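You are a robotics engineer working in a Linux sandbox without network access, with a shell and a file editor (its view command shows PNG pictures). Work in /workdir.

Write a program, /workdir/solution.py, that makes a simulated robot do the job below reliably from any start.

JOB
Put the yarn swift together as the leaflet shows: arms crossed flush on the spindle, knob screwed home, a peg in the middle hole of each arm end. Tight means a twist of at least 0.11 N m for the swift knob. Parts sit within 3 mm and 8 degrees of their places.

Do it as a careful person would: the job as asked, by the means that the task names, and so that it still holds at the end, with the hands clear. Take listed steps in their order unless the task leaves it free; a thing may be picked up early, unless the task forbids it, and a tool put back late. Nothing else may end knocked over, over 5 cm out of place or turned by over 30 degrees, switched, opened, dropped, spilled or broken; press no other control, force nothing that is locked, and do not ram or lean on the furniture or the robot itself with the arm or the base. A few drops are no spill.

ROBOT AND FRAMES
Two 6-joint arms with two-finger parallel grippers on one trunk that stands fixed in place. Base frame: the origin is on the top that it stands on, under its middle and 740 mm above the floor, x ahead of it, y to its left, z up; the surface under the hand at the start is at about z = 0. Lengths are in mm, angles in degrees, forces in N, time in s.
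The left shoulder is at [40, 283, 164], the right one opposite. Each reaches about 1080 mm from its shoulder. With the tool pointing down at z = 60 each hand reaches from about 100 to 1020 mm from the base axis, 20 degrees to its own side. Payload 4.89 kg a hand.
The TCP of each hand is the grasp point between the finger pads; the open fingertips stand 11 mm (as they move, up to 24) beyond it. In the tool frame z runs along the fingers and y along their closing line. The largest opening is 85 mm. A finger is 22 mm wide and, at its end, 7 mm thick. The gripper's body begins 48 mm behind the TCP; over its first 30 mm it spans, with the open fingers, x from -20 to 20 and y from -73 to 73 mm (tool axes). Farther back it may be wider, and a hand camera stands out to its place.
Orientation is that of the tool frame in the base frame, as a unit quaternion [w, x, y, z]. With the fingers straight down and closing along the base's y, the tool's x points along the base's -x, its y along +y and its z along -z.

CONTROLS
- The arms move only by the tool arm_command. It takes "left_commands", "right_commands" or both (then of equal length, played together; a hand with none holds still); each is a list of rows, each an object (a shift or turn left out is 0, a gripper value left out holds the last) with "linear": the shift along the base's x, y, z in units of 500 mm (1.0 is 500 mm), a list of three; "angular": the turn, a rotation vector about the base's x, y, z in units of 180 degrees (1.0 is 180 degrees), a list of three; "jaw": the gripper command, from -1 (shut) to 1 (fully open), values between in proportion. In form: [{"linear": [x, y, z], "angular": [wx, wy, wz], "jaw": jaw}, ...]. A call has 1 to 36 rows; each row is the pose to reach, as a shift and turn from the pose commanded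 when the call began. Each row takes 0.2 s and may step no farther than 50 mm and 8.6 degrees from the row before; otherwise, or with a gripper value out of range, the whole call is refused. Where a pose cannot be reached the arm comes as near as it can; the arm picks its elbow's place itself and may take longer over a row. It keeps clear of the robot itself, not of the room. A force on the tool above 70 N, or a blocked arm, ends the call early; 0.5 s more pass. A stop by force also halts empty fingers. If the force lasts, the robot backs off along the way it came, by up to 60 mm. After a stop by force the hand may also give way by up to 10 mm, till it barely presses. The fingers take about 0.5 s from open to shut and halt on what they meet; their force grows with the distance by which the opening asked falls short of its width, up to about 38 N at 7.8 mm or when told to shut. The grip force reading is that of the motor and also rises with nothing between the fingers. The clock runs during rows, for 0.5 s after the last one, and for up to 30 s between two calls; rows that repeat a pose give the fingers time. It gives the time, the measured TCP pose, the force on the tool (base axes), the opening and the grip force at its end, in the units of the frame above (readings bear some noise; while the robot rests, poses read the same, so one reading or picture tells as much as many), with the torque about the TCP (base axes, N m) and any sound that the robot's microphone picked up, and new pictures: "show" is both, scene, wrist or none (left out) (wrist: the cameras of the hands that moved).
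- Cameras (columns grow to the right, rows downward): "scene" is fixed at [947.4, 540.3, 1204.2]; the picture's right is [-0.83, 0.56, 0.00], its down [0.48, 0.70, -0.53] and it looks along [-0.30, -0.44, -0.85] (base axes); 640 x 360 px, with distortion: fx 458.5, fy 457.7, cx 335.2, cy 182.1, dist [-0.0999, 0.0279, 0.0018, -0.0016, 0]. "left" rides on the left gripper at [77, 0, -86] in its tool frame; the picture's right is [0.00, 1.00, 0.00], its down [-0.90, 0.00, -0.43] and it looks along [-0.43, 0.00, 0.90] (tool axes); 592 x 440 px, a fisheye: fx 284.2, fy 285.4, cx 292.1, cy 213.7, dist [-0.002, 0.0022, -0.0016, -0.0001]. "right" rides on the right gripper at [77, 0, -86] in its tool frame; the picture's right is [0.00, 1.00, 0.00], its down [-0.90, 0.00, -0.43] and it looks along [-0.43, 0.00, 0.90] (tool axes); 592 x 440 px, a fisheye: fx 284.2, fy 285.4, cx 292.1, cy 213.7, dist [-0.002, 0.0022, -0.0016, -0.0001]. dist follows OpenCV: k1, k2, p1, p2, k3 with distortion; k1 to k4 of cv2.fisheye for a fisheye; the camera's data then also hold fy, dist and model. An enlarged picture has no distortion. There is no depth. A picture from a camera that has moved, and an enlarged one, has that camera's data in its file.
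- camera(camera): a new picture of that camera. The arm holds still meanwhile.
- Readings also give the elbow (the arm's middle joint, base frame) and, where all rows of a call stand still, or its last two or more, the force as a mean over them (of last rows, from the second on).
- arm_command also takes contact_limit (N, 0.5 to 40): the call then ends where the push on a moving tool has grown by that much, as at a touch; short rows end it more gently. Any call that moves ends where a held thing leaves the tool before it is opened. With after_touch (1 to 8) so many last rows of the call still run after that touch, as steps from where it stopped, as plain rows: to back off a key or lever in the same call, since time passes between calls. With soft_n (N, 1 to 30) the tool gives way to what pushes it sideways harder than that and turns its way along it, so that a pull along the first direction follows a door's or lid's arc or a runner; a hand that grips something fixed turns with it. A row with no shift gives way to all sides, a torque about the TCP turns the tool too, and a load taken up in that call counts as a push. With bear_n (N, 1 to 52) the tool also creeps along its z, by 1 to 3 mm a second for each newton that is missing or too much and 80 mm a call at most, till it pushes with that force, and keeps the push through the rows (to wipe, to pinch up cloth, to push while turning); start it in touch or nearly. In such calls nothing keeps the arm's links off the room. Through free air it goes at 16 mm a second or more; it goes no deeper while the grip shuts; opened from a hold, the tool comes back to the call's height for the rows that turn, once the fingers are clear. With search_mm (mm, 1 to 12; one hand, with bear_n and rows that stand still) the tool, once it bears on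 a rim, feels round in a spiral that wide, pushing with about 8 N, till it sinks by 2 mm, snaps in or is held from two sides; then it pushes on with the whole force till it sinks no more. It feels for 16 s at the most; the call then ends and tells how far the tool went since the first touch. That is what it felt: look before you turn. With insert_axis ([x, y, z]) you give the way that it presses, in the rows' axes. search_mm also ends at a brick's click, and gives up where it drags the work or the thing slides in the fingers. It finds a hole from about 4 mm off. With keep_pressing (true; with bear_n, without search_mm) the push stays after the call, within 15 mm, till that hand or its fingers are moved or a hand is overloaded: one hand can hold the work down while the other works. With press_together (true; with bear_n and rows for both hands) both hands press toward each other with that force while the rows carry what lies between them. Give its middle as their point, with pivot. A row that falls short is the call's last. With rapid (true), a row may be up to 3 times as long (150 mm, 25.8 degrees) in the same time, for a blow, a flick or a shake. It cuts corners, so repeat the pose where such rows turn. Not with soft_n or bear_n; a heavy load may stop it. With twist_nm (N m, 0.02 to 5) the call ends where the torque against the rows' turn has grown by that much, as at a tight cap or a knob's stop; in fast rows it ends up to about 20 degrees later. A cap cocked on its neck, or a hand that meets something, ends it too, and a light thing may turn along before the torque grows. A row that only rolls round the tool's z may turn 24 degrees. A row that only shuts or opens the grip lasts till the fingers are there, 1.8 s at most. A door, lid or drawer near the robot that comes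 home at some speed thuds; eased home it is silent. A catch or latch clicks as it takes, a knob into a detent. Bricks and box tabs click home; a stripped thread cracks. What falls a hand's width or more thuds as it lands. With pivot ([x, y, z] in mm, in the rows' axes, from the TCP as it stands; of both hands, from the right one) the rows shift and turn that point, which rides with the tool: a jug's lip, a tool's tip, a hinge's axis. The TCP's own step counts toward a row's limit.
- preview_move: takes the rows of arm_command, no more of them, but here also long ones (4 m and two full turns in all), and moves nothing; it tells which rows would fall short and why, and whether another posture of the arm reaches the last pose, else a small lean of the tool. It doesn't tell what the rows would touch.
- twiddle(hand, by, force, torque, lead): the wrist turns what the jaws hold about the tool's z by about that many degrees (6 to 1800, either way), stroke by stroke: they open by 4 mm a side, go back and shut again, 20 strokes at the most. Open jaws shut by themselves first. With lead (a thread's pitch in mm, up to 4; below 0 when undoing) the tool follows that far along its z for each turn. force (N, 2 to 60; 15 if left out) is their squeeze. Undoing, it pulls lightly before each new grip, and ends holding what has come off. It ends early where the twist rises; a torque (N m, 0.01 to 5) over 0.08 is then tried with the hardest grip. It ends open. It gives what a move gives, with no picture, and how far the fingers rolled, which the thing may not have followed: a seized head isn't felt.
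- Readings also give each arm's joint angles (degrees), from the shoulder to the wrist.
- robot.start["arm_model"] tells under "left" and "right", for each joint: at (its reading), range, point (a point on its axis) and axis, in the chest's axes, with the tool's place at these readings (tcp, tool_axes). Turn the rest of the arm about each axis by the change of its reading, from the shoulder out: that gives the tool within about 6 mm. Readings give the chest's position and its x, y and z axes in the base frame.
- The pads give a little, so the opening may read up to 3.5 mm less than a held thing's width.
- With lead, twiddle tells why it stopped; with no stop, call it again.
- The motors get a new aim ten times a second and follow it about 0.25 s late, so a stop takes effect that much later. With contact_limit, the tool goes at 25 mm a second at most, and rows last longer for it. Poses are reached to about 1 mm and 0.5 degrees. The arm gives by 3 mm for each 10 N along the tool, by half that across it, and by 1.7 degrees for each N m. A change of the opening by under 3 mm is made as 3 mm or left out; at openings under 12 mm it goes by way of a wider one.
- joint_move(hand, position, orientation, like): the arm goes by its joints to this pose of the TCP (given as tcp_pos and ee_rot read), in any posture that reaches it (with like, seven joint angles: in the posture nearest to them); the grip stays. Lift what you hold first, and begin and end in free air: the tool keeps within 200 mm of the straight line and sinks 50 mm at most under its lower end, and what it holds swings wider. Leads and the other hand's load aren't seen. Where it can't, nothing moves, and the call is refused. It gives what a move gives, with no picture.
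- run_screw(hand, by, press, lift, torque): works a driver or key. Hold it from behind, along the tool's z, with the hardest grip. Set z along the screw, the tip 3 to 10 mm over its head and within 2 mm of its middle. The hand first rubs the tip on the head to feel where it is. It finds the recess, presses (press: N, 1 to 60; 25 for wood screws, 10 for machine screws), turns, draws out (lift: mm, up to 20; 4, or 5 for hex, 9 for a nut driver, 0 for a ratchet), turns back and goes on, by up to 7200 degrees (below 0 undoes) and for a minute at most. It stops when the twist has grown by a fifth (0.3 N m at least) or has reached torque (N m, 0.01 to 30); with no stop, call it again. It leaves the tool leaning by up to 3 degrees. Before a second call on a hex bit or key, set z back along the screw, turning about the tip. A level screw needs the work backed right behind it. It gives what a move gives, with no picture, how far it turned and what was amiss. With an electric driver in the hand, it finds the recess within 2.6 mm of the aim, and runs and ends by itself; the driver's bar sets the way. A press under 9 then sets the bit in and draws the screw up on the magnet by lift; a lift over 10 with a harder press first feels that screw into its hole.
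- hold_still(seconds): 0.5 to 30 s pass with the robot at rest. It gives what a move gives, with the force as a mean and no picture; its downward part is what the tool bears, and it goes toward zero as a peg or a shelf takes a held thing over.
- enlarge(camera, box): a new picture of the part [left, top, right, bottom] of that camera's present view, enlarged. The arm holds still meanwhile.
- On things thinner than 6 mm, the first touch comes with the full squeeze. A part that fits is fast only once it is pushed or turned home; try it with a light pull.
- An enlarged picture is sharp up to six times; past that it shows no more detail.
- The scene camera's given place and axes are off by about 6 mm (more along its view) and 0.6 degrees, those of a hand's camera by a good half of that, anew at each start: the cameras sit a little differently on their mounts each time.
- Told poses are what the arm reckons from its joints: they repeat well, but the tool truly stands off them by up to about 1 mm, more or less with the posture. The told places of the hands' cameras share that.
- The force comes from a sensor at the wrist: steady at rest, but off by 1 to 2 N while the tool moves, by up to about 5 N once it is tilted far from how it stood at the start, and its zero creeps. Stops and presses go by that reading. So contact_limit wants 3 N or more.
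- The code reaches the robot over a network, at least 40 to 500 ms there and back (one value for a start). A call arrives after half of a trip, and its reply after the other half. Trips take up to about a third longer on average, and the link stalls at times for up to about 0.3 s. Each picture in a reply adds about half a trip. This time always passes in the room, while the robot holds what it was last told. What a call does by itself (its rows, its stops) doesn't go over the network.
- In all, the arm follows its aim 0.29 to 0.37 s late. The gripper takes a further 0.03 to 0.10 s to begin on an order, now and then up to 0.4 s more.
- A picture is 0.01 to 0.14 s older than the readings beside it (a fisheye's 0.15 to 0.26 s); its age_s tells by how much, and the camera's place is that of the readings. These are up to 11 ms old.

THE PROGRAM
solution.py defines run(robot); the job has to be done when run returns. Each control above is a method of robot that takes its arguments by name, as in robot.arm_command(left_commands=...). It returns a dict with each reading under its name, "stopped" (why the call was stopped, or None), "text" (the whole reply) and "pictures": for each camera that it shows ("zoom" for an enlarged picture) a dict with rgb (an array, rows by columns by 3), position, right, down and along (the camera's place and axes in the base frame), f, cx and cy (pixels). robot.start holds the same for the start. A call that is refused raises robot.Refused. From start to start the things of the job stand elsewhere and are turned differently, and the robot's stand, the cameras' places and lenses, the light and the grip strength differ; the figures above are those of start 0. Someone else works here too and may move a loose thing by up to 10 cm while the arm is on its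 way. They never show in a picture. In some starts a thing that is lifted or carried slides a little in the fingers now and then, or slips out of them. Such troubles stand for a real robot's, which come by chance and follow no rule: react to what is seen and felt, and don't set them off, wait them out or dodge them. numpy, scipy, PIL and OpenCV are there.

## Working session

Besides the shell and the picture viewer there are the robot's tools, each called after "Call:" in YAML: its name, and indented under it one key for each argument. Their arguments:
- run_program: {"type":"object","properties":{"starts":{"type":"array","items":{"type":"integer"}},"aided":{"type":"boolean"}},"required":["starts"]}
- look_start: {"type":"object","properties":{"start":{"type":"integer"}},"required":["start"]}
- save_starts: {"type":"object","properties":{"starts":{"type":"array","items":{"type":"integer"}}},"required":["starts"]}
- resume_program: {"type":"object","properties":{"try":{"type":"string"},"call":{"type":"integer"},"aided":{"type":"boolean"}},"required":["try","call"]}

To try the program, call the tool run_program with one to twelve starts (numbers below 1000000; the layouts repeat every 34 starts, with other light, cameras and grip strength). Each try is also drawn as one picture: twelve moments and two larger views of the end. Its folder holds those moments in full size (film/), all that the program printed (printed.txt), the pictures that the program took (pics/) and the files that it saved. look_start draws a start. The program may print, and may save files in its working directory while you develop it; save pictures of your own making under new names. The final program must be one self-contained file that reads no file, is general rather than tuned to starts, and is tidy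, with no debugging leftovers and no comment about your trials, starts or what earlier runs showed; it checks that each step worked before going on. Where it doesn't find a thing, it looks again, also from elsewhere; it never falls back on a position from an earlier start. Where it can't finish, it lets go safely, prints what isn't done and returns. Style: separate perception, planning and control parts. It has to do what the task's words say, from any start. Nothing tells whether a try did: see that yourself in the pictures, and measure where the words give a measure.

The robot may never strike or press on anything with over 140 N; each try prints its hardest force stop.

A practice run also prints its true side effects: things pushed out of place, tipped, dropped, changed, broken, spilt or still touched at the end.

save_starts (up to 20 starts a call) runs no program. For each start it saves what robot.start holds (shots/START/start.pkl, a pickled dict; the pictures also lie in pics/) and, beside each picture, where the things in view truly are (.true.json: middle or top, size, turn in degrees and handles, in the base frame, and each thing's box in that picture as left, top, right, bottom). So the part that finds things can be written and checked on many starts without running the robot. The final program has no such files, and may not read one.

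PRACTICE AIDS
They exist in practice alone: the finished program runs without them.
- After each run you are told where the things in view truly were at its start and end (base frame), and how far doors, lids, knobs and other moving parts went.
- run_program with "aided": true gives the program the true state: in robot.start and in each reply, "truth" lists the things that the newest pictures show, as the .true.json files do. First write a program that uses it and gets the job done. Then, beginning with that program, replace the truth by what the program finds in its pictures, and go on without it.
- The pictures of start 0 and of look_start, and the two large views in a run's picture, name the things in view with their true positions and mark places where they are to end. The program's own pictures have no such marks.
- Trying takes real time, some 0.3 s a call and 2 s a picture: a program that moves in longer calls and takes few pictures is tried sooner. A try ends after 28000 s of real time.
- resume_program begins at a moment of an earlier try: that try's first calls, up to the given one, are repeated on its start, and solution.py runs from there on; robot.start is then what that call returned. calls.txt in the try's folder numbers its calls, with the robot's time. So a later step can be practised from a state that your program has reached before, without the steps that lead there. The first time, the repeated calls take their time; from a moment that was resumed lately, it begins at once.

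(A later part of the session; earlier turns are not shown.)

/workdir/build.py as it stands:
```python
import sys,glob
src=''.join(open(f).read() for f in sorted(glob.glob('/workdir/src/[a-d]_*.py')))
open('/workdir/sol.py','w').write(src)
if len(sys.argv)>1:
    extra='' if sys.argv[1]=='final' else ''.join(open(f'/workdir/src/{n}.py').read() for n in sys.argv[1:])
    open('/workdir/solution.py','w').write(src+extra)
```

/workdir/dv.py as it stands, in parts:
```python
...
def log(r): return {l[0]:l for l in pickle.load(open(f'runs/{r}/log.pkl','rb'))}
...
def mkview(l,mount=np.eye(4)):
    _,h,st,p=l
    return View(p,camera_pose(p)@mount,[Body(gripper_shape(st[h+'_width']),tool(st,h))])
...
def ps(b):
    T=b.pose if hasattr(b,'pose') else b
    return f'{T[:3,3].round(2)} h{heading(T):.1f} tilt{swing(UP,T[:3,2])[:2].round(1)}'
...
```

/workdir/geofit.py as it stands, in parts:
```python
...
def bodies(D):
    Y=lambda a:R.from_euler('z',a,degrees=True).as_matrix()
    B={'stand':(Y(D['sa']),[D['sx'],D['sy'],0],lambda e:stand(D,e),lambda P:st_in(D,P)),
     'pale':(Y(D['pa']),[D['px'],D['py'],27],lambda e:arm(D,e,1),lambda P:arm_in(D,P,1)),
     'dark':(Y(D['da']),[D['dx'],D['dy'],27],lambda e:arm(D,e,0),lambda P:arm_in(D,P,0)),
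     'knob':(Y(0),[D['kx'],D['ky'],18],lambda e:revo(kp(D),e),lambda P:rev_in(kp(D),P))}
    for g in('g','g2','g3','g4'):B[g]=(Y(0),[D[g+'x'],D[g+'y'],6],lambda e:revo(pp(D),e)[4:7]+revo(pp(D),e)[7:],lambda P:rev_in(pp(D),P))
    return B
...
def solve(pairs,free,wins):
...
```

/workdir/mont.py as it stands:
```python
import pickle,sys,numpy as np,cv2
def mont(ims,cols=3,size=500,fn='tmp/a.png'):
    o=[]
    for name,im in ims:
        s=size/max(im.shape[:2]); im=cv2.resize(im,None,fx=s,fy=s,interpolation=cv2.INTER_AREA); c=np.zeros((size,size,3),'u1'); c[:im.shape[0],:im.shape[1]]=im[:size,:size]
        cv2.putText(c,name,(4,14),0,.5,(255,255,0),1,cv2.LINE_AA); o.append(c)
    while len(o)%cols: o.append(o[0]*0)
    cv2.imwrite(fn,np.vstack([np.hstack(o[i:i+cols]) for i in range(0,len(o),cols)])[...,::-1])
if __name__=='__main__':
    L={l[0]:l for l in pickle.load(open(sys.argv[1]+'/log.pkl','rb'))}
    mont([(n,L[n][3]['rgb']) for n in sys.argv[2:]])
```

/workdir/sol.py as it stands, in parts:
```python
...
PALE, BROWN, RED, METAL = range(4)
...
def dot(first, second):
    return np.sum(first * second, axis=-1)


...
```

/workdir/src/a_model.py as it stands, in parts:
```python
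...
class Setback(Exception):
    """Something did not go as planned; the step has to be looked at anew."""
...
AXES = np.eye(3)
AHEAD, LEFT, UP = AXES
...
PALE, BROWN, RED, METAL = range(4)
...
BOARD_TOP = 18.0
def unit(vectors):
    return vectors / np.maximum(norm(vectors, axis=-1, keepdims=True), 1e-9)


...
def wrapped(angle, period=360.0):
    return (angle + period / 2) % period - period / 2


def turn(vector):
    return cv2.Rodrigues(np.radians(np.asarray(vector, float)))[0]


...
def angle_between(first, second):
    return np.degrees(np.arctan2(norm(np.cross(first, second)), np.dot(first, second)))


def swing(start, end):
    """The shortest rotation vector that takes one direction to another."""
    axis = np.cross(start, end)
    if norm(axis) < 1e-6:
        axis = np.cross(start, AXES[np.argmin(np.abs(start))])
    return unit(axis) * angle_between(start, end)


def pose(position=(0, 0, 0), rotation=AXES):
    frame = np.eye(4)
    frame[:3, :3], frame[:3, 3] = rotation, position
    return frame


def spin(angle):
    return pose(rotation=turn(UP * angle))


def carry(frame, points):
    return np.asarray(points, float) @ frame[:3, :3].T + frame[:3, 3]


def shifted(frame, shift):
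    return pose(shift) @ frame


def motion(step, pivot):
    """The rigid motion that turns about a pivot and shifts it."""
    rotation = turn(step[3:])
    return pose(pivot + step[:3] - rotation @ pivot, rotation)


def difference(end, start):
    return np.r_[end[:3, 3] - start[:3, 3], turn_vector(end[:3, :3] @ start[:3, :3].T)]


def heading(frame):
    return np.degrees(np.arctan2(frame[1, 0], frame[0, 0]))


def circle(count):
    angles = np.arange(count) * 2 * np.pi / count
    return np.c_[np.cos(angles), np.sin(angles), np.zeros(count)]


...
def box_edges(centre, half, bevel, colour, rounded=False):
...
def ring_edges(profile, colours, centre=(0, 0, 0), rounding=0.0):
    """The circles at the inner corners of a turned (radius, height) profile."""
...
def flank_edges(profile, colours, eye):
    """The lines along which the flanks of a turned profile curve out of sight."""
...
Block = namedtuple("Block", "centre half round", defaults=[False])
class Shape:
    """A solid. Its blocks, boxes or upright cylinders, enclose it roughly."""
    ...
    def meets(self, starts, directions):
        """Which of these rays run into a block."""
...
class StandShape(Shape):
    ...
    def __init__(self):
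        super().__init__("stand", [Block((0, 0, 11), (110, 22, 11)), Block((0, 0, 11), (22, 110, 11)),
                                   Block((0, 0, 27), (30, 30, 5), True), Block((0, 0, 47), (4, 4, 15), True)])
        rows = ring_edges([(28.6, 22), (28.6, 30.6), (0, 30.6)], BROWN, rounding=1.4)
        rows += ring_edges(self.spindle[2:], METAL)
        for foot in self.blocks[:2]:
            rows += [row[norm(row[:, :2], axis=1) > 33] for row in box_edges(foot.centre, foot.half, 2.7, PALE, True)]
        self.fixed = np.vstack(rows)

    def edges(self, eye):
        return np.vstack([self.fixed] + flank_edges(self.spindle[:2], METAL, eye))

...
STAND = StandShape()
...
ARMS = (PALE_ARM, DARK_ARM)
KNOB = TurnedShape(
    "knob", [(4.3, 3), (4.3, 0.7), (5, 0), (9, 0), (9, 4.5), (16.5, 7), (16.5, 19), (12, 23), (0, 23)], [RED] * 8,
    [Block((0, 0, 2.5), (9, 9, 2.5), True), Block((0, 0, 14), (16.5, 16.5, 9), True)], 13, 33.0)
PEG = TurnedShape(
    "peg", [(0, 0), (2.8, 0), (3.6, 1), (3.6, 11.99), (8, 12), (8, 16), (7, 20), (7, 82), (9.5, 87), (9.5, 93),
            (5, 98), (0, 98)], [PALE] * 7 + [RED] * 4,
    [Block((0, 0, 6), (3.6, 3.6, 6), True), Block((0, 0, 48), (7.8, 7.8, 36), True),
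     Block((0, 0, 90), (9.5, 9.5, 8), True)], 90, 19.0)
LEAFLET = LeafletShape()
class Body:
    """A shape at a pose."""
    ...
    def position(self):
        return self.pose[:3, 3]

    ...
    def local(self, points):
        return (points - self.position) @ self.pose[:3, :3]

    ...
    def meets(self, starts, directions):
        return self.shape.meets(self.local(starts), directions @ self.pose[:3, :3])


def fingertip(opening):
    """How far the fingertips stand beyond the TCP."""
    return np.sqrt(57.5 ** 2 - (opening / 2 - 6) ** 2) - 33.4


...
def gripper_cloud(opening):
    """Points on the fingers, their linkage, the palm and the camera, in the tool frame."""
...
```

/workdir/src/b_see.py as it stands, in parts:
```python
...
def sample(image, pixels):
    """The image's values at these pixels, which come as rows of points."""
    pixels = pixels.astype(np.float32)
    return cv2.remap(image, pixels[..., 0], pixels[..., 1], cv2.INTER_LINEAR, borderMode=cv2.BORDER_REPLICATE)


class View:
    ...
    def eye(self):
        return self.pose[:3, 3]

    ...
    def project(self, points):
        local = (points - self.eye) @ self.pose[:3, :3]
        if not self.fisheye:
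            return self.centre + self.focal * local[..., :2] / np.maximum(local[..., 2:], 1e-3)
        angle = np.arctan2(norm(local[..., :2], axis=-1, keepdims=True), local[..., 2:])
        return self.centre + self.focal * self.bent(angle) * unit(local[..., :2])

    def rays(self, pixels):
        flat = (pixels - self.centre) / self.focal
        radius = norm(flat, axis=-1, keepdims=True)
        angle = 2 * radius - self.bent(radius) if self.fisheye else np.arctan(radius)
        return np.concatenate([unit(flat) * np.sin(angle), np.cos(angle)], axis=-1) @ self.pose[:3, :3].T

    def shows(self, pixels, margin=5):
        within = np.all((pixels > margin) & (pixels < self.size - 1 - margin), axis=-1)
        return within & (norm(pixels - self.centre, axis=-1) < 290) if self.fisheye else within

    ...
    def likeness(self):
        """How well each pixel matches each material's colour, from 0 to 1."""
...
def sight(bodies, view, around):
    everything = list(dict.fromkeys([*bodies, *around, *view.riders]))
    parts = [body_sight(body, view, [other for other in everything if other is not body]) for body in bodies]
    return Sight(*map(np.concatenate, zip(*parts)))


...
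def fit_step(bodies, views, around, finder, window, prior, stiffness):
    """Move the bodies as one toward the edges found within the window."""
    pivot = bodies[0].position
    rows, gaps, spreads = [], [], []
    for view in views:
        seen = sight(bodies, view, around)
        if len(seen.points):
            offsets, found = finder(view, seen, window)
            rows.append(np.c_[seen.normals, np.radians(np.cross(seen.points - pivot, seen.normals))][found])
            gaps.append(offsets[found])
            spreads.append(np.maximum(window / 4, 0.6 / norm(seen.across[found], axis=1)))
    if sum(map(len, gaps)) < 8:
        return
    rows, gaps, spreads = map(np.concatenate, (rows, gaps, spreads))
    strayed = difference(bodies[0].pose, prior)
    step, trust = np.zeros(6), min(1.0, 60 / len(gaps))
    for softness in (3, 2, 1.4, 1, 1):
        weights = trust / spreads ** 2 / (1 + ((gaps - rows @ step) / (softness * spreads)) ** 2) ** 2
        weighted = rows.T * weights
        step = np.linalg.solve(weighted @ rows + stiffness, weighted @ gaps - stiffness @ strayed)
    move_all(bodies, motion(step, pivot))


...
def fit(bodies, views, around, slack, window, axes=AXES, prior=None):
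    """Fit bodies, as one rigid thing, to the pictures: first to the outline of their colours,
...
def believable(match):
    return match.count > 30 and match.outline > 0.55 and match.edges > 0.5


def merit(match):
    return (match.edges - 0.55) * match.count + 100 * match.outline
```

View /workdir/tmp/a.png

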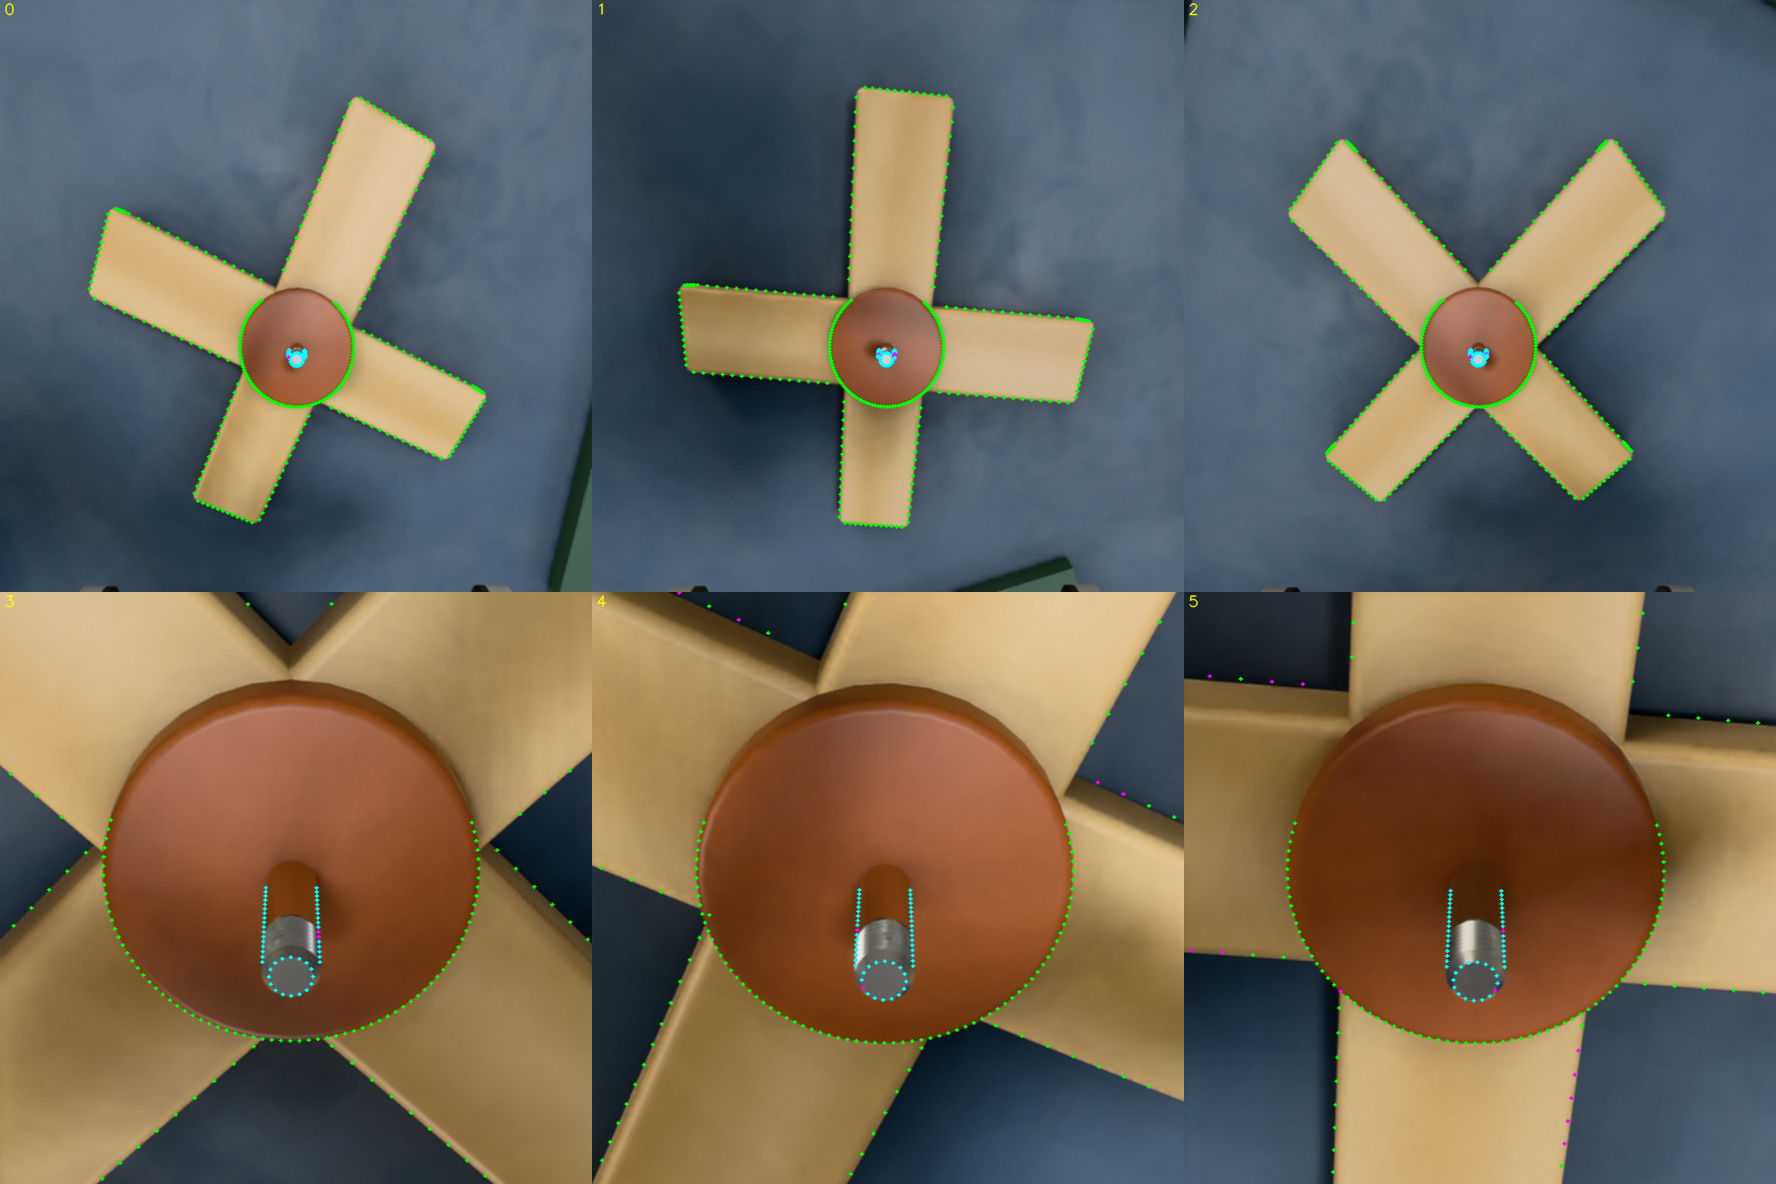

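```bash
cd /workdir && cat > t2.py <<'EOF'
from dv import *
L=log('005_start2')
def mkstand(hw,hl,top,bot,r,dR,dz,db):
    s=StandShape()
    rows=ring_edges([(0,db),(dR-1.4,db),(dR-1.4,dz-1.4),(0,dz-1.4)],BROWN,rounding=1.4)+ring_edges(s.spindle[2:],METAL)
    for half in ((hl,hw),(hw,hl)):
        rows+=[row[norm(row[:,:2],axis=1)>33] for row in box_edges(np.array([0,0,(top+bot)/2]),np.r_[half,(top-bot)/2],r,PALE,True)]
    s.fixed=np.vstack(rows); return s
par=np.array([22,110,22,0,2.7,30,32,23.4]); mount=np.zeros(6); place=np.array([457,-5,-25.]); off=np.zeros((8,3))
def mountT(m): return pose(m[:3],turn(m[3:]))
V=[mkview(L[f'stand{i}_z']) for i in range(8)]; told=[v.pose.copy() for v in V]
for it,(finder,win) in enumerate([(outline_offsets,6),(outline_offsets,3),(outline_offsets,2)]+[(edge_offsets,w) for w in (1.5,1.2,1,.8,.7,.6,.6)]):
    J=[];D=[]
    for i,v in enumerate(V):
        v.pose=shifted(told[i],off[i])@mountT(mount); b=Body(mkstand(*par),pose((*place[:2],0))@spin(place[2]))
        s=sight([b],v,[]); d,f=finder(v,s,win); P,N=s.points[f],s.normals[f]; R=v.pose[:3,:3]
        loc=b.local(P); nl=N@b.pose[:3,:3]; sw=np.abs(loc[:,1])>np.abs(loc[:,0])
        a=np.where(sw[:,None],loc[:,[1,0,2]],loc); n=np.where(sw[:,None],nl[:,[1,0,2]],nl); n[:,:2]*=np.sign(a[:,:2]); a=np.abs(a)
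        col=s.colours[f]; pale=col==PALE; br=col==BROWN
        ey=pale&(a[:,1]>19.2); ex=pale&(a[:,0]>107); tp=pale&(a[:,2]>19); bt=pale&(a[:,2]<6)
        rad=dot(unit(loc*[1,1,0]),nl)
        Jp=np.c_[ey*n[:,1],ex*n[:,0],tp*n[:,2],bt*n[:,2],pale*(1-np.abs(n[:,1])*ey-np.abs(n[:,0])*ex-np.abs(n[:,2])*(tp|bt)),br*rad,br*(a[:,2]>28)*n[:,2],br*(a[:,2]<28)*n[:,2]]
        Jo=np.zeros((len(P),24)); Jo[:,3*i:3*i+3]=-N
        J.append(np.c_[-N@R,-np.radians(np.cross(P-v.eye,N))@R,N[:,:2],np.radians(np.cross(P-b.position,N))[:,2],Jp,Jo]); D.append(d[f])
    J=np.vstack(J);D=np.hstack(D); x=np.zeros(J.shape[1])
    pr=np.r_[[1e-3]*9,np.array([1,10,1,.1,1,1,1,.1])*(1 if it>3 else 1e5),[8]*24]; cur=np.r_[np.zeros(17),off.ravel()]
    for k in range(6):
        w=1/(win/4)**2/(1+((D-J@x)/(win/3))**2)**2*.2; x=np.linalg.solve((J.T*w)@J+np.diag(pr),(J.T*w)@D-pr*cur)
    mount+=x[:6];place+=x[6:9];par+=x[9:17];off+=x[17:].reshape(8,3)
    print(it,np.median(abs(D-J@x)).round(3),mount,place,par)
print(off)
EOF
python3 t2.py
```

```text
0 0.264 [-0.15 -0.53  0.96 -0.57  0.42  0.01] [456.86  -4.96 -24.66] [ 22.  110.   22.    0.    2.7  30.   32.   23.4]
1 0.227 [-0.07 -0.52  1.03 -0.57  0.39  0.03] [456.84  -4.95 -24.7 ] [ 22.  110.   22.    0.    2.7  30.   32.   23.4]
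2 0.213 [-0.14 -0.49  1.02 -0.56  0.41  0.01] [456.82  -4.94 -24.66] [ 22.  110.   22.    0.    2.7  30.   32.   23.4]
3 0.102 [ 0.04  0.35  0.4  -0.41  0.35  0.13] [456.82  -4.93 -24.81] [ 22.  110.   22.    0.    2.7  30.   32.   23.4]
4 0.061 [-0.04  0.02  0.94 -0.45  0.37  0.1 ] [456.85  -4.93 -24.77] [ 22.03 110.    21.81  -0.15   2.77  29.87  31.53  22.36]
5 0.059 [-0.01  0.03  0.95 -0.44  0.37  0.1 ] [456.85  -4.92 -24.77] [ 22.03 110.01  21.77  -0.11   2.79  29.87  31.49  22.29]
6 0.058 [-0.01  0.05  0.95 -0.44  0.37  0.1 ] [456.86  -4.92 -24.77] [ 22.04 110.03  21.75  -0.08   2.8   29.87  31.48  22.26]
7 0.057 [-0.01  0.07  0.93 -0.44  0.37  0.1 ] [456.86  -4.92 -24.77] [ 22.05 110.05  21.75   0.1    2.83  29.87  31.48  22.24]
8 0.054 [-0.05  0.08  0.94 -0.43  0.38  0.09] [456.87  -4.92 -24.76] [ 22.08 110.08  21.82   1.88   3.05  29.87  31.47  22.22]
9 0.052 [-0.07  0.07  0.91 -0.43  0.39  0.08] [456.87  -4.92 -24.76] [ 22.08 110.11  21.81   1.94   3.1   29.88  31.45  22.21]
[[ 0.24 -0.23 -0.02]
 [ 0.02  0.13  0.06]
 [ 0.09  0.1  -0.01]
 [ 0.05 -0.05 -0.07]
 [-0.16  0.1  -0.06]
 [-0.   -0.01 -0.13]
 [-0.18 -0.08  0.12]
 [-0.05  0.04  0.07]]
```

```bash
cd /workdir && python3 - <<'EOF'
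import re
p='src/a_model.py'; s=open(p).read()
old=s[s.index("        rows = ring_edges([(28.6, 22)"):s.index("        self.fixed = np.vstack(rows)\n\n    def edges(self, eye):\n        return np.vstack([self.fixed] + flank_edges(self.spindle")]
new='''        rows = ring_edges([(27.9, 22), (27.9, 29.9), (0, 29.9)], BROWN, rounding=2.0)
        rows += ring_edges([(0, 22.2), (29.9, 22.2), (29.9, 30)], BROWN) + ring_edges(self.spindle[2:], METAL)
        for foot in self.blocks[:2]:
            edges = np.vstack(box_edges(foot.centre, foot.half, 3.0, PALE, rounded=True))
            rows.append(edges[(norm(edges[:, :2], axis=1) > 33) & (edges[:, 2] > 6)])
'''
s=s.replace(old,new); open(p,'w').write(s)
p='src/b_see.py'; s=open(p).read()
s=s.replace('''    step, trust = np.zeros(6), min(1.0, 60 / len(gaps))
''','''    step, trust = np.zeros(6), min(1.0, 20 / len(gaps))
''').replace("weights = trust / spreads ** 2 /","weights = trust / np.maximum(spreads, 0.3) ** 2 /")
s+='''
def believable_in(views, body, around, slack, window, **options):
    """Fit one body, and leave it where it was unless the pictures bear the fit out."""
    before = body.pose
    if believable(fit([body], views, around, slack, window, **options)):
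        return True
    body.pose = before
    return False


def best_guess(body, guesses, views, around, slack, window, axes=AXES):
    """Fit the body from each guessed pose and keep the fit that the pictures bear out best."""
    results = []
    for guess in guesses:
        body.pose = guess
        match = fit([body], views, around, slack, window, axes)
        results.append((merit(match), match, body.pose))
        if len(results) == 1 and believable(match) and min(match.outline, match.edges) > 0.82:
            break
    _, match, body.pose = max(results, key=lambda result: result[0])
    return believable(match)


def identify(part, views, around):
    """Find how a roughly known part lies, from two close views."""
    if part.shape in ARMS:
        fit([part], views, around, (20, 20, 15, 0.1, 5, 5), 14, part.pose[:3, :3])
        rolls = sorted(range(-180, 180, 10), key=abs)
        guesses = [part.pose @ pose(rotation=turn(AHEAD * roll)) for roll in rolls]
        return best_guess(part, guesses, views, around, (5, 5, 5, 8, 2, 2), 3, part.pose[:3, :3])
    if part.shape is KNOB:
        leans = [0 * AHEAD, 180 * AHEAD] + [axis * tilt for tilt in (20, 44, 90, 140) for axis in circle(10)]
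        guesses = [pose(part.middle, turn(lean)) @ pose(-KNOB.middle) for lean in leans]
        return best_guess(part, guesses, views, around, (10, 10, 10, 20, 20, 20), 9)
    leans = [0 * AHEAD] + [part.pose[:3, :3] @ axis * 12 for axis in circle(6)]
    guesses = [motion(np.r_[0, 0, 0, lean], part.middle) @ part.pose for lean in leans]
    return best_guess(part, guesses, views, around, (20, 20, 20, 12, 12, 12), 9)


def mount_correction(views, stand):
    """How a camera truly sits, from views of the stand: the correction to its told pose, and
    the largest disagreement that is left among the views (mm)."""
    sightings = []
    for view in views:
        seen = Body(STAND, stand.pose)
        if not believable_in([view], seen, (), (15, 15, 10, 2, 2, 5), 16):
            return None, np.inf
        sightings.append(inv(view.pose) @ seen.pose)

    def gaps(values):
        mount, level = pose(values[:3], turn(values[3:6])), pose((*values[6:8], 0)) @ spin(values[8])
        return np.array([difference(view.pose @ mount @ seen, level) for view, seen in zip(views, sightings)])

    def misfit(values):
        return np.r_[(gaps(values) / (0.25, 0.25, 0.4, 0.3, 0.3, 0.1)).ravel(), values[:3] / 5, values[3:6] / 0.6]

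    values = least_squares(misfit, np.r_[np.zeros(6), stand.position[:2], heading(stand.pose)]).x
    return pose(values[:3], turn(values[3:6])), norm(gaps(values)[:, :3], axis=1).max()


class Chart:
    """The table seen from straight above, pieced together from wide views."""
    CELL = 4.0
    GRID = np.stack(np.meshgrid(np.arange(160, 900, CELL), np.arange(-780, 780, CELL), indexing="ij"), axis=-1)

    def __init__(self, views):
        self.views = views
        top = (self.layer("blue", 0) + self.layer("green", 0) > 0.7).astype(np.uint8)
        top = cv2.morphologyEx(top, cv2.MORPH_OPEN, np.ones((5, 5)))
        patches = cv2.findContours(top, cv2.RETR_EXTERNAL, cv2.CHAIN_APPROX_SIMPLE)[0]
        if not patches:
            raise Setback("the table top is not in sight")
        table = cv2.fillConvexPoly(np.zeros_like(top), cv2.convexHull(max(patches, key=cv2.contourArea)), 1)
        self.inland = cv2.distanceTransform(np.pad(table, 1), cv2.DIST_L2, 3)[1:-1, 1:-1] * self.CELL

    def layer(self, colour, height):
        points = np.dstack([self.GRID, np.full(self.GRID.shape[:2], height)])
        total = weight = 0
        for view in self.views:
            pixels = view.project(points)
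            seen = sample(view.unhidden, pixels) * view.shows(pixels)
            total, weight = total + seen * sample(view.likeness[colour], pixels), weight + seen
        return total / np.maximum(weight, 1e-3)

    def edge_distance(self, points):
        """How far inside the table's edge these points lie; 0 beyond it."""
        cells = (points[..., :2] - self.GRID[0, 0]) / self.CELL
        return sample(self.inland, cells.reshape(1, -1, 2)[..., ::-1]).reshape(cells.shape[:-1])

    def best_place(self, image, pattern, radius, headings):
        """The score and the pose at which a pattern fits an image best. The pattern maps points
        to the region that should be filled and the region that should be empty."""
        span = np.arange(-radius, radius + 1, self.CELL)
        patch = np.stack(np.meshgrid(span, span, [0.0], indexing="ij"), axis=-1)[:, :, 0]
        best = (-np.inf, None)
        for angle in headings:
            filled, empty = pattern(patch @ turn(UP * angle))
            kernel = (filled / filled.sum() - 0.5 * empty / empty.sum()).astype(np.float32)
            score = cv2.filter2D(image, -1, kernel, borderType=cv2.BORDER_CONSTANT)
            cell = np.unravel_index(score.argmax(), score.shape)
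            if score[cell] > best[0]:
                best = (score[cell], pose((*self.GRID[cell], 0)) @ spin(angle))
        return best

    def stand(self):
        def cross(points):
            distance = STAND.distance(points + 11 * UP)
            return distance < -3, (distance > 8) & (distance < 26)

        score, frame = self.best_place(self.layer("wood", 22) * (self.inland > 0), cross, 140, range(0, 90, 3))
        return frame if score > 0.62 else None

    def arm(self, shape):
        def bar(points):
            along, across = np.abs(points[..., 0]), np.abs(points[..., 1])
            ends = (along > 186) & (along < 204) & (across < 14)
            return (along < 176) & (across < 9), ends | ((along < 180) & (across > 24) & (across < 34))

        score, frame, top = max(
            ((*self.best_place(self.layer(shape.colours[0], top) * (self.inland > 0), bar, 204, range(-90, 90, 3)), top)
             for top in (18, 34, 52)), key=lambda found: found[0])
        return Body(shape, shifted(frame, UP * max(9, top - 7))) if score > 0.5 else None

    def leaflet(self):
        def foot(points):
            x, y = points[..., 0], np.abs(points[..., 1])
            behind = (x > -15) & (x < -1)
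            return behind & (y < 210), ((x > 1) & (x < 15) & (y < 210)) | (behind & (y > 214) & (y < 250))

        paper = (self.layer("white", 0) - self.layer("blue", 0)) * (self.GRID[..., 0] < 450)
        score, frame = self.best_place(paper, foot, 252, range(-36, 37, 2))
        return Body(LEAFLET, frame) if score > 0.6 else None

    def boards(self):
        green = ((self.layer("green", BOARD_TOP) > 0.45) & (self.inland > 0)).astype(np.uint8)
        green = cv2.morphologyEx(cv2.morphologyEx(green, cv2.MORPH_OPEN, np.ones((3, 3))), cv2.MORPH_CLOSE, np.ones((13, 13)))
        boards = []
        for patch in cv2.findContours(green, cv2.RETR_EXTERNAL, cv2.CHAIN_APPROX_SIMPLE)[0]:
            centre, size, angle = cv2.minAreaRect(self.GRID[patch[:, 0, 1], patch[:, 0, 0]].astype(np.float32))
            if min(size) > 60:
                block = Block(UP * BOARD_TOP / 2, np.r_[np.add(size, self.CELL), BOARD_TOP] / 2)
                boards.append(Body(Shape("board", [block]), pose((*centre, 0)) @ spin(angle)))
        return boards

    def colour_at(self, points, colours):
        """For each view, how much each row of points looks like one of these colours."""
        return np.array([sum(sample(view.likeness[colour], view.project(points)) for colour in colours).mean(axis=1)
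                         for view in self.views])

    def red_spots(self):
        """The middles of red things, found where the views agree, the plainest first."""
        depths = [cv2.distanceTransform(((view.likeness[RED] > 0.5) * view.unhidden).astype(np.uint8), cv2.DIST_L2, 5)
                  for view in self.views]
        spots = []
        for view, depth in zip(self.views, depths):
            depth = cv2.GaussianBlur(depth, (0, 0), 1)
            peaks = np.argwhere((depth == cv2.dilate(depth, np.ones((7, 7)))) & (depth > 1.2))[:, ::-1]
            for ray in view.rays(peaks):
                points = view.eye + np.outer((np.arange(4, 140, 2.0) - view.eye[2]) / min(ray[2], -1e-3), ray)
                radii = [sample(image, other.project(points)[None])[0] * norm(points - other.eye, axis=1) / other.focal[0]
                         for other, image in zip(self.views, depths)]
                merit_along = np.sqrt(np.prod(radii, axis=0)) * (self.edge_distance(points) > 0)
                if merit_along.max() > 4.5:
                    spots.append((merit_along.max(), points[merit_along > 0.9 * merit_along.max()].mean(axis=0)))
        return [point for _, point in sorted(spots, key=lambda spot: -spot[0])]

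    def red_part(self, spot):
        """The knob or the peg whose red head is at this spot, if it is either."""
        ring = np.array([circle(16) * 12.5 @ turn(swing(UP, view.eye - spot)).T + spot for view in self.views])
        if np.diagonal(self.colour_at(ring, [RED])).min() > 0.62:
            return Body(KNOB, pose(spot - KNOB.middle))
        axes = np.vstack([[UP]] + [circle(48) * np.cos(rise) + UP * np.sin(rise)
                                   for rise in np.radians([0, -12, 12, 25, 40, 55, 70, 82])])
        axes = axes[spot[2] - 90 * axes[:, 2] > -8]
        shafts = spot - axes[:, None] * np.arange(14, 78, 6.0)[:, None]
        score = self.colour_at(shafts, [PALE, RED]).mean(axis=0) + 0.15 * (axes[:, 2] == 1)
        for view in self.views:
            aside = unit(np.cross(axes, view.eye - spot))[:, None] * 14
            flanks = view.project(np.concatenate([shafts + aside, shafts - aside], axis=1))
            score -= 0.15 * sample(view.likeness[PALE], flanks).mean(axis=1)
        if score.max() > 0.5:
            return Body(PEG, pose(spot, turn(swing(UP, axes[score.argmax()]))) @ pose(-PEG.middle))
        return None

    def red_parts(self, known):
        """The knob and the pegs that are not among the known bodies."""
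        parts = []
        for spot in self.red_spots():
            taken = [body for body in known + parts if body.shape in (KNOB, PEG, LEAFLET)]
            if not any(body.meets(view.eye, unit(spot - view.eye)[None])[0] or body.distance(spot) < 6
                       for body in taken for view in self.views[:1]):
                part = self.red_part(spot)
                parts += [part] if part else []
        return parts

'''
open(p,'w').write(s)
EOF
cat > t3.py <<'EOF'
from dv import *
def truth(s):
    T={}
    for c in ['scene','left','right']:
        for t in json.load(open(f'shots/{s}/pics/000_{c}.true.json'))['things']: T[(t['name'],tuple(t['centre']))]=t
    return list(T.values())
for r,s in (('012_start7',7),('012_start9',9)):
    L=log(r); V=[mkview(L[n]) for n in ('sl','sr')]; t=time.time()
    c=Chart(V); print(ps(c.stand()),time.time()-t)
    for a in ARMS: print(ps(c.arm(a)),time.time()-t)
    lf=c.leaflet(); print('leaf',ps(lf),time.time()-t)
    for b in c.boards(): print(ps(b),b.shape.blocks[0].half*2)
    for b in c.red_parts([lf]): print(b.shape.name,ps(b),b.middle)
    print(time.time()-t)
    for t in truth(s): print('   ',t['name'],t['centre'],t['yaw'],t['tilt'])
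L=log('005_start2'); b=Body(STAND,pose((457,-5,0))@spin(-25))
for ids in ([0,1,2,7],[0,1,2,4],range(8)):
    m,e=mount_correction([mkview(L[f'stand{i}_z']) for i in ids],b); print(difference(m,np.eye(4)),e)
EOF
python3 t3.py
```

```text
[484. -60.   0.] h30.0 tilt[0. 0.] 0.2784109115600586
[ 444. -380.   11.] h-21.0 tilt[0. 0.] 0.9158511161804199
[ 420. -468.   11.] h-12.0 tilt[0. 0.] 1.5372626781463623
leaf [264. -16.   0.] h-4.0 tilt[0. 0.] 1.705592393875122
[427.66 203.5    0.  ] h6.5 tilt[0. 0.] [243.92 174.09  18.  ]
[ 431.52 -402.21    0.  ] h68.2 tilt[0. 0.] [179.3  334.54  18.  ]
knob [606.19 153.87  -6.  ] h0.0 tilt[0. 0.] [606.19 153.87   7.  ]
peg [423.38 248.27   8.  ] h0.0 tilt[0. 0.] [423.38 248.27  98.  ]
peg [432.55 168.72   6.  ] h0.0 tilt[0. 0.] [432.55 168.72  96.  ]
peg [357.64 159.8    6.  ] h0.0 tilt[0. 0.] [357.64 159.8   96.  ]
peg [348.   237.86   2.  ] h0.0 tilt[0. 0.] [348.   237.86  92.  ]
1.7529711723327637
    swift stand [485.0, -63.0, 31.0] 31.0 0
    pale arm [445.0, -380.0, 27.0] 159.0 0
    dark arm [421.0, -463.0, 27.0] -11.0 0
    swift peg [359.0, 157.0, 55.0] 97.0 0
    swift peg [349.0, 236.0, 55.0] 97.0 0
    swift peg [433.0, 166.0, 55.0] 97.0 0
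    swift peg [424.0, 245.0, 55.0] 97.0 0
    swift knob [606.0, 150.0, 12.0] 175.0 180
    swift peg board [428.0, 206.0, 9.0] 97.0 0
    swift arm board [432.0, -413.0, 9.0] 69.0 0
[520. -76.   0.] h9.0 tilt[0. 0.] 0.2597928047180176
[ 456. -392.   11.] h-3.0 tilt[0. 0.] 0.896784782409668
[ 448. -476.   27.] h3.0 tilt[0. 0.] 1.5393004417419434
leaf [ 272. -112.    0.] h0.0 tilt[0. 0.] 1.7077999114990234
[449.93 184.62   0.  ] h13.5 tilt[0. 0.] [243.6  183.85  18.  ]
[ 454. -398.    0.] h90.0 tilt[0. 0.] [136. 328.  18.]
knob [527.21 159.48   8.  ] h0.0 tilt[0. 0.] [527.21 159.48  21.  ]
peg [439.77 232.34  -6.  ] h0.0 tilt[0. 0.] [439.77 232.34  84.  ]
peg [458.76 153.25  -3.  ] h0.0 tilt[0. 0.] [458.76 153.25  87.  ]
peg [372.4  205.53  -3.12] h0.3 tilt[-6.3 -4.9] [364.77 215.47  86.  ]
1.7538511753082275
    swift stand [521.0, -69.0, 31.0] 9.0 0
    pale arm [454.0, -389.0, 27.0] 176.0 0
    dark arm [447.0, -477.0, 27.0] -177.0 0
    swift peg [384.0, 141.0, 55.0] 104.0 0
    swift peg [365.0, 219.0, 55.0] 104.0 0
    swift peg [457.0, 159.0, 55.0] 104.0 0
    swift peg [438.0, 237.0, 55.0] 104.0 0
    swift knob [524.0, 165.0, 30.0] -73.0 0
    swift leaflet [173.0, -110.0, 133.0] 90.0 0
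    swift peg board [447.0, 198.0, 9.0] 104.0 0
    swift arm board [452.0, -424.0, 9.0] 86.0 0
[ 0.07 -0.07  0.91 -0.46  0.32  0.16] 0.2556086249911987
[ 0.22 -0.23  0.86 -0.5   0.29  0.15] 0.26694962649200604
[ 0.11 -0.01  0.94 -0.45  0.33  0.11] 0.24859473821352499
```

```bash
cd /workdir && python3 - <<'EOF'
p='src/b_see.py'; s=open(p).read()
old=s[s.index("            taken = [body for body in known + parts"):]
new='''            taken = [body for body in known + parts if body.shape in (KNOB, PEG, LEAFLET)]
            explained = all(any(body.meets(view.eye, unit(spot - view.eye)[None])[0] for body in taken)
                            for view in self.views)
            if not explained and all(body.distance(spot) > 5 for body in taken):
                part = self.red_part(spot)
                parts += [part] if part else []
        return parts

'''
s=s.replace(old,new); open(p,'w').write(s)
EOF
cat > src/c_plan.py <<'EOF'

# ======================================================================================
# Planning: postures, clearances, grasps, routes and places to put things
# ======================================================================================

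HOVER = 60.0             # the hand takes its last look this far before a grasp
PLAY = 16                # the jaws come this much wider than the part
ARM_GRIP = 31.0          # an arm is held this far from its hole, which faces the camera
STEEPEST = 56.0          # the tool leans no farther from straight down

# A tool pose for taking a part, and whether the part can be mounted as it is then held.
Grasp = namedtuple("Grasp", "hand tool direct")


class Linkage:
    """The joints of one arm, from the model that the robot tells."""

    def __init__(self, model, chest):
        used = np.ptp(model["range"], axis=1) > 0
        self.rest, self.limits = np.array(model["at"])[used], np.array(model["range"])[used]
        self.points = carry(chest, model["point"])[used]
        self.axes = np.array(model["axis"])[used] @ chest[:3, :3].T
        self.tool = chest @ pose(model["tcp"], np.transpose(model["tool_axes"]))

    def forward(self, joints):
        frame, points, axes = np.eye(4), [], []
        for angle, point, axis in zip(joints - self.rest, self.points, self.axes):
            points.append(carry(frame, point))
            axes.append(frame[:3, :3] @ axis)
            frame = frame @ motion(np.r_[0, 0, 0, axis * angle], point)
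        return np.array(points), np.array(axes), frame @ self.tool

    def solve(self, target, margin=6.0):
        """The joint angles for a tool pose in the arm's usual posture, or None."""
        joints = self.rest.copy()
        for _ in range(40):
            points, axes, tool = self.forward(joints)
            error = difference(target, tool) * [1, 1, 1, 4, 4, 4]
            if norm(error) < 0.5:
                joints[-1] = wrapped(joints[-1])
                within = (joints > self.limits[:, 0] + margin) & (joints < self.limits[:, 1] - margin)
                return joints if within.all() else None
            rates = np.c_[np.radians(np.cross(axes, tool[:3, 3] - points)), 4 * axes]
            step = np.linalg.solve(rates @ rates.T + 0.05 * np.eye(6), rates @ error)
            joints += step * min(1, 30 / np.abs(step).max())
        return None

    def winding(self, joints):
        """Roughly the tool's turn about the vertical, counted on past half a turn."""
        return joints[0] * self.axes[0, 2] + joints[-1] * self.axes[-1, 2]

    def roll_room(self, joints):
        """How far the wrist can still roll clockwise and anticlockwise, seen from above."""
        low, high = np.sort((self.limits[-1] - joints[-1]) * np.sign(self.axes[-1, 2]))
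        return -low, high

    def spheres(self, joints):
        """Middles and radii of spheres that fill the arm from the shoulder to the flange."""
        points, axes, tool = self.forward(joints)
        elbow = points[2] + axes[1] * np.dot(points[1] - points[2], axes[1])
        links = [(points[1], elbow, 57), (points[2], points[3], 45), (points[3], points[4], 48),
                 (points[4], points[5], 48), (points[5], carry(tool, -UP * 120), 45)]
        return np.vstack([np.linspace(np.r_[start, radius], np.r_[end, radius], int(norm(end - start) / 25) + 2)
                          for start, end, radius in links])


def clearance(points, obstacles):
    """The least distance of these points from the obstacles."""
    return min([body.distance(points).min() for body in obstacles], default=np.inf)


def shortfall(room, wanted):
    return max(0.0, wanted - room)


def backed(tool, distance):
    return tool @ pose(-UP * distance)


def lean_of(tool):
    return angle_between(tool[:3, 2], -UP)


def hand_points(tool, openings):
    return carry(tool, np.vstack([gripper_cloud(round(opening)) for opening in openings]))


def hand_cost(tool, openings, obstacles):
    """What speaks against the hand standing at this pose and drawing back from it."""
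    points = hand_points(tool, openings)
    if lean_of(tool) > STEEPEST or points[:, 2].min() < 0.8:
        return np.inf
    near = [body for body in obstacles if body.distance(tool[:3, 3]) < 260]
    fingers = points[:, 2] < tool[2, 3] + 35
    boards = [body for body in near if body.shape.name == "board"]
    others = [body for body in near if body not in boards]
    floor = min(points[:, 2].min(), clearance(points, boards))
    swept = np.vstack([points - tool[:3, 2] * back for back in (0, 15, 35, HOVER)])
    room = clearance(swept, others)
    if min(floor - 0.8, room + 2) < 0:
        return np.inf
    return (6 * shortfall(floor, 2.5) + 12 * shortfall(room, 4) + shortfall(room, 20)
            + 0.3 * shortfall(clearance(points[~fingers], others), 40))


def posture_cost(hand, tool, obstacles):
    """What speaks against the arm's posture for this tool pose."""
    joints = hand.linkage.solve(tool)
    if joints is None:
        return np.inf
    spheres = hand.linkage.spheres(joints)
    centres, radii = spheres[:, :3], spheres[:, 3]
    room = min([(body.distance(centres) - radii).min() for body in obstacles] + [(centres[:, 2] - radii).min()])
    apart = (norm(centres[:, None] - hand.neighbour[:, :3], axis=2) - radii[:, None] - hand.neighbour[:, 3]).min()
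    return (4 * shortfall(room, 8) + 3 * shortfall(apart, 40) + 0.03 * abs(joints[-1])
            + 0.5 * shortfall(170 - abs(joints[-1]), 15) + 0.1 * abs(joints[0]))


def cheapest(options, further_cost):
    """The best of (cost, option) pairs once a further cost, dearer to work out, is added."""
    best_cost, best = np.inf, None
    for cost, option in sorted(options, key=lambda pair: pair[0]):
        if cost >= best_cost:
            break
        cost += further_cost(option)
        if cost < best_cost:
            best_cost, best = cost, option
    return best


def tool_at(point, closing, pointing, depth, width):
    """The tool pose at which the fingertips reach this deep beyond a point."""
    closing = unit(closing - pointing * np.dot(closing, pointing))
    rotation = np.column_stack([np.cross(closing, pointing), closing, pointing])
    return pose(point + pointing * (depth - fingertip(width)), rotation)


def arm_grips(arm):
    """Ways to hold an arm as (cost, tool pose, width, direct)."""
    along, across, top = arm.pose[:3, :3].T
    faces = ((top, across, 28.0, 5.0), (-top, across, 28.0, 5.0), (across, top, 18.0, -3.0), (-across, top, 18.0, -3.0))
    upper, closing, width, depth = max(faces, key=lambda face: face[0][2])
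    for side, offset, less in product((-1, 1), (ARM_GRIP, 42.0, 60.0, 85.0), (0.0, 3.0)):
        ahead = along * side
        tool = tool_at(arm.position - ahead * offset, np.cross(-upper, ahead), -upper, depth - less, width)
        direct = upper is top and offset < 50
        yield offset - ARM_GRIP + 3 * less + 60 * (not direct), tool, width, direct


def turned_grips(part):
    """Ways to hold a knob or a peg as (cost, tool pose, width, direct)."""
    shape, lean = part.shape, angle_between(part.axis, UP)
    if lean < STEEPEST:
        for closing in circle(24) @ part.pose[:3, :3].T:
            depth = 5.5 if shape is KNOB else 15.0
            yield 0.0, tool_at(part.middle, closing, -part.axis, depth, shape.width), shape.width, True
    if 8 < lean < 172:
        closings = [unit(np.cross(part.axis, UP)) * side for side in (-1, 1)]
    else:
        closings = circle(16) if shape is KNOB else []
    for closing, pitch, depth in product(closings, range(-55, 56, 10), (2.0, 4.0, 6.0)):
        pointing = turn(closing * pitch) @ -UP
        askew = angle_between(pointing, -part.axis)
        if shape is KNOB:
            yield 50 - 2 * depth, tool_at(part.middle, closing, pointing, depth, shape.width), shape.width, False
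        elif askew < STEEPEST:
            tool = tool_at(carry(part.pose, UP * 60), closing, pointing, depth - 1, 14.0)
            hidden = np.dot(tool[:3, 0], part.axis) > 0
            yield 40 - 3 * depth + 0.3 * askew + 30 * hidden, tool, 14.0, True


def resting_turns(shape, grip):
    """Orientations, but for a turn about the vertical, in which a part held like this may be let
    go so that it comes to lie better, each with a cost. The grip is its pose in the tool frame."""
    upright = grip[:3, 2]
    hanging = angle_between(upright, -UP)
    if shape in ARMS:
        roll = np.degrees(np.arctan2(grip[2, 1], grip[2, 2])) - 180
        roll = -wrapped(roll)
        tips = [0.0] if abs(roll) < 45 else [-np.sign(roll) * 43] if abs(roll) < 135 else [-55.0, 55.0]
        return [(0.0, turn(AHEAD * (roll + tip))) for tip in tips]
    leans = [(0, 0.0), (10, 15.0), (20, 30.0)] if hanging < 75 + 0 else []
    leans += [(90, 40.0), (100, 55.0)] if shape is KNOB and hanging > 100 else [(90, 80.0)] if shape is PEG else []
    return [(cost, turn(swing(UP, turn(unit(np.cross(upright, UP)) * side * lean) @ UP)))
            for lean, cost in leans for side in (-1, 1)]


EOF
echo
```

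```text
(no output)
```

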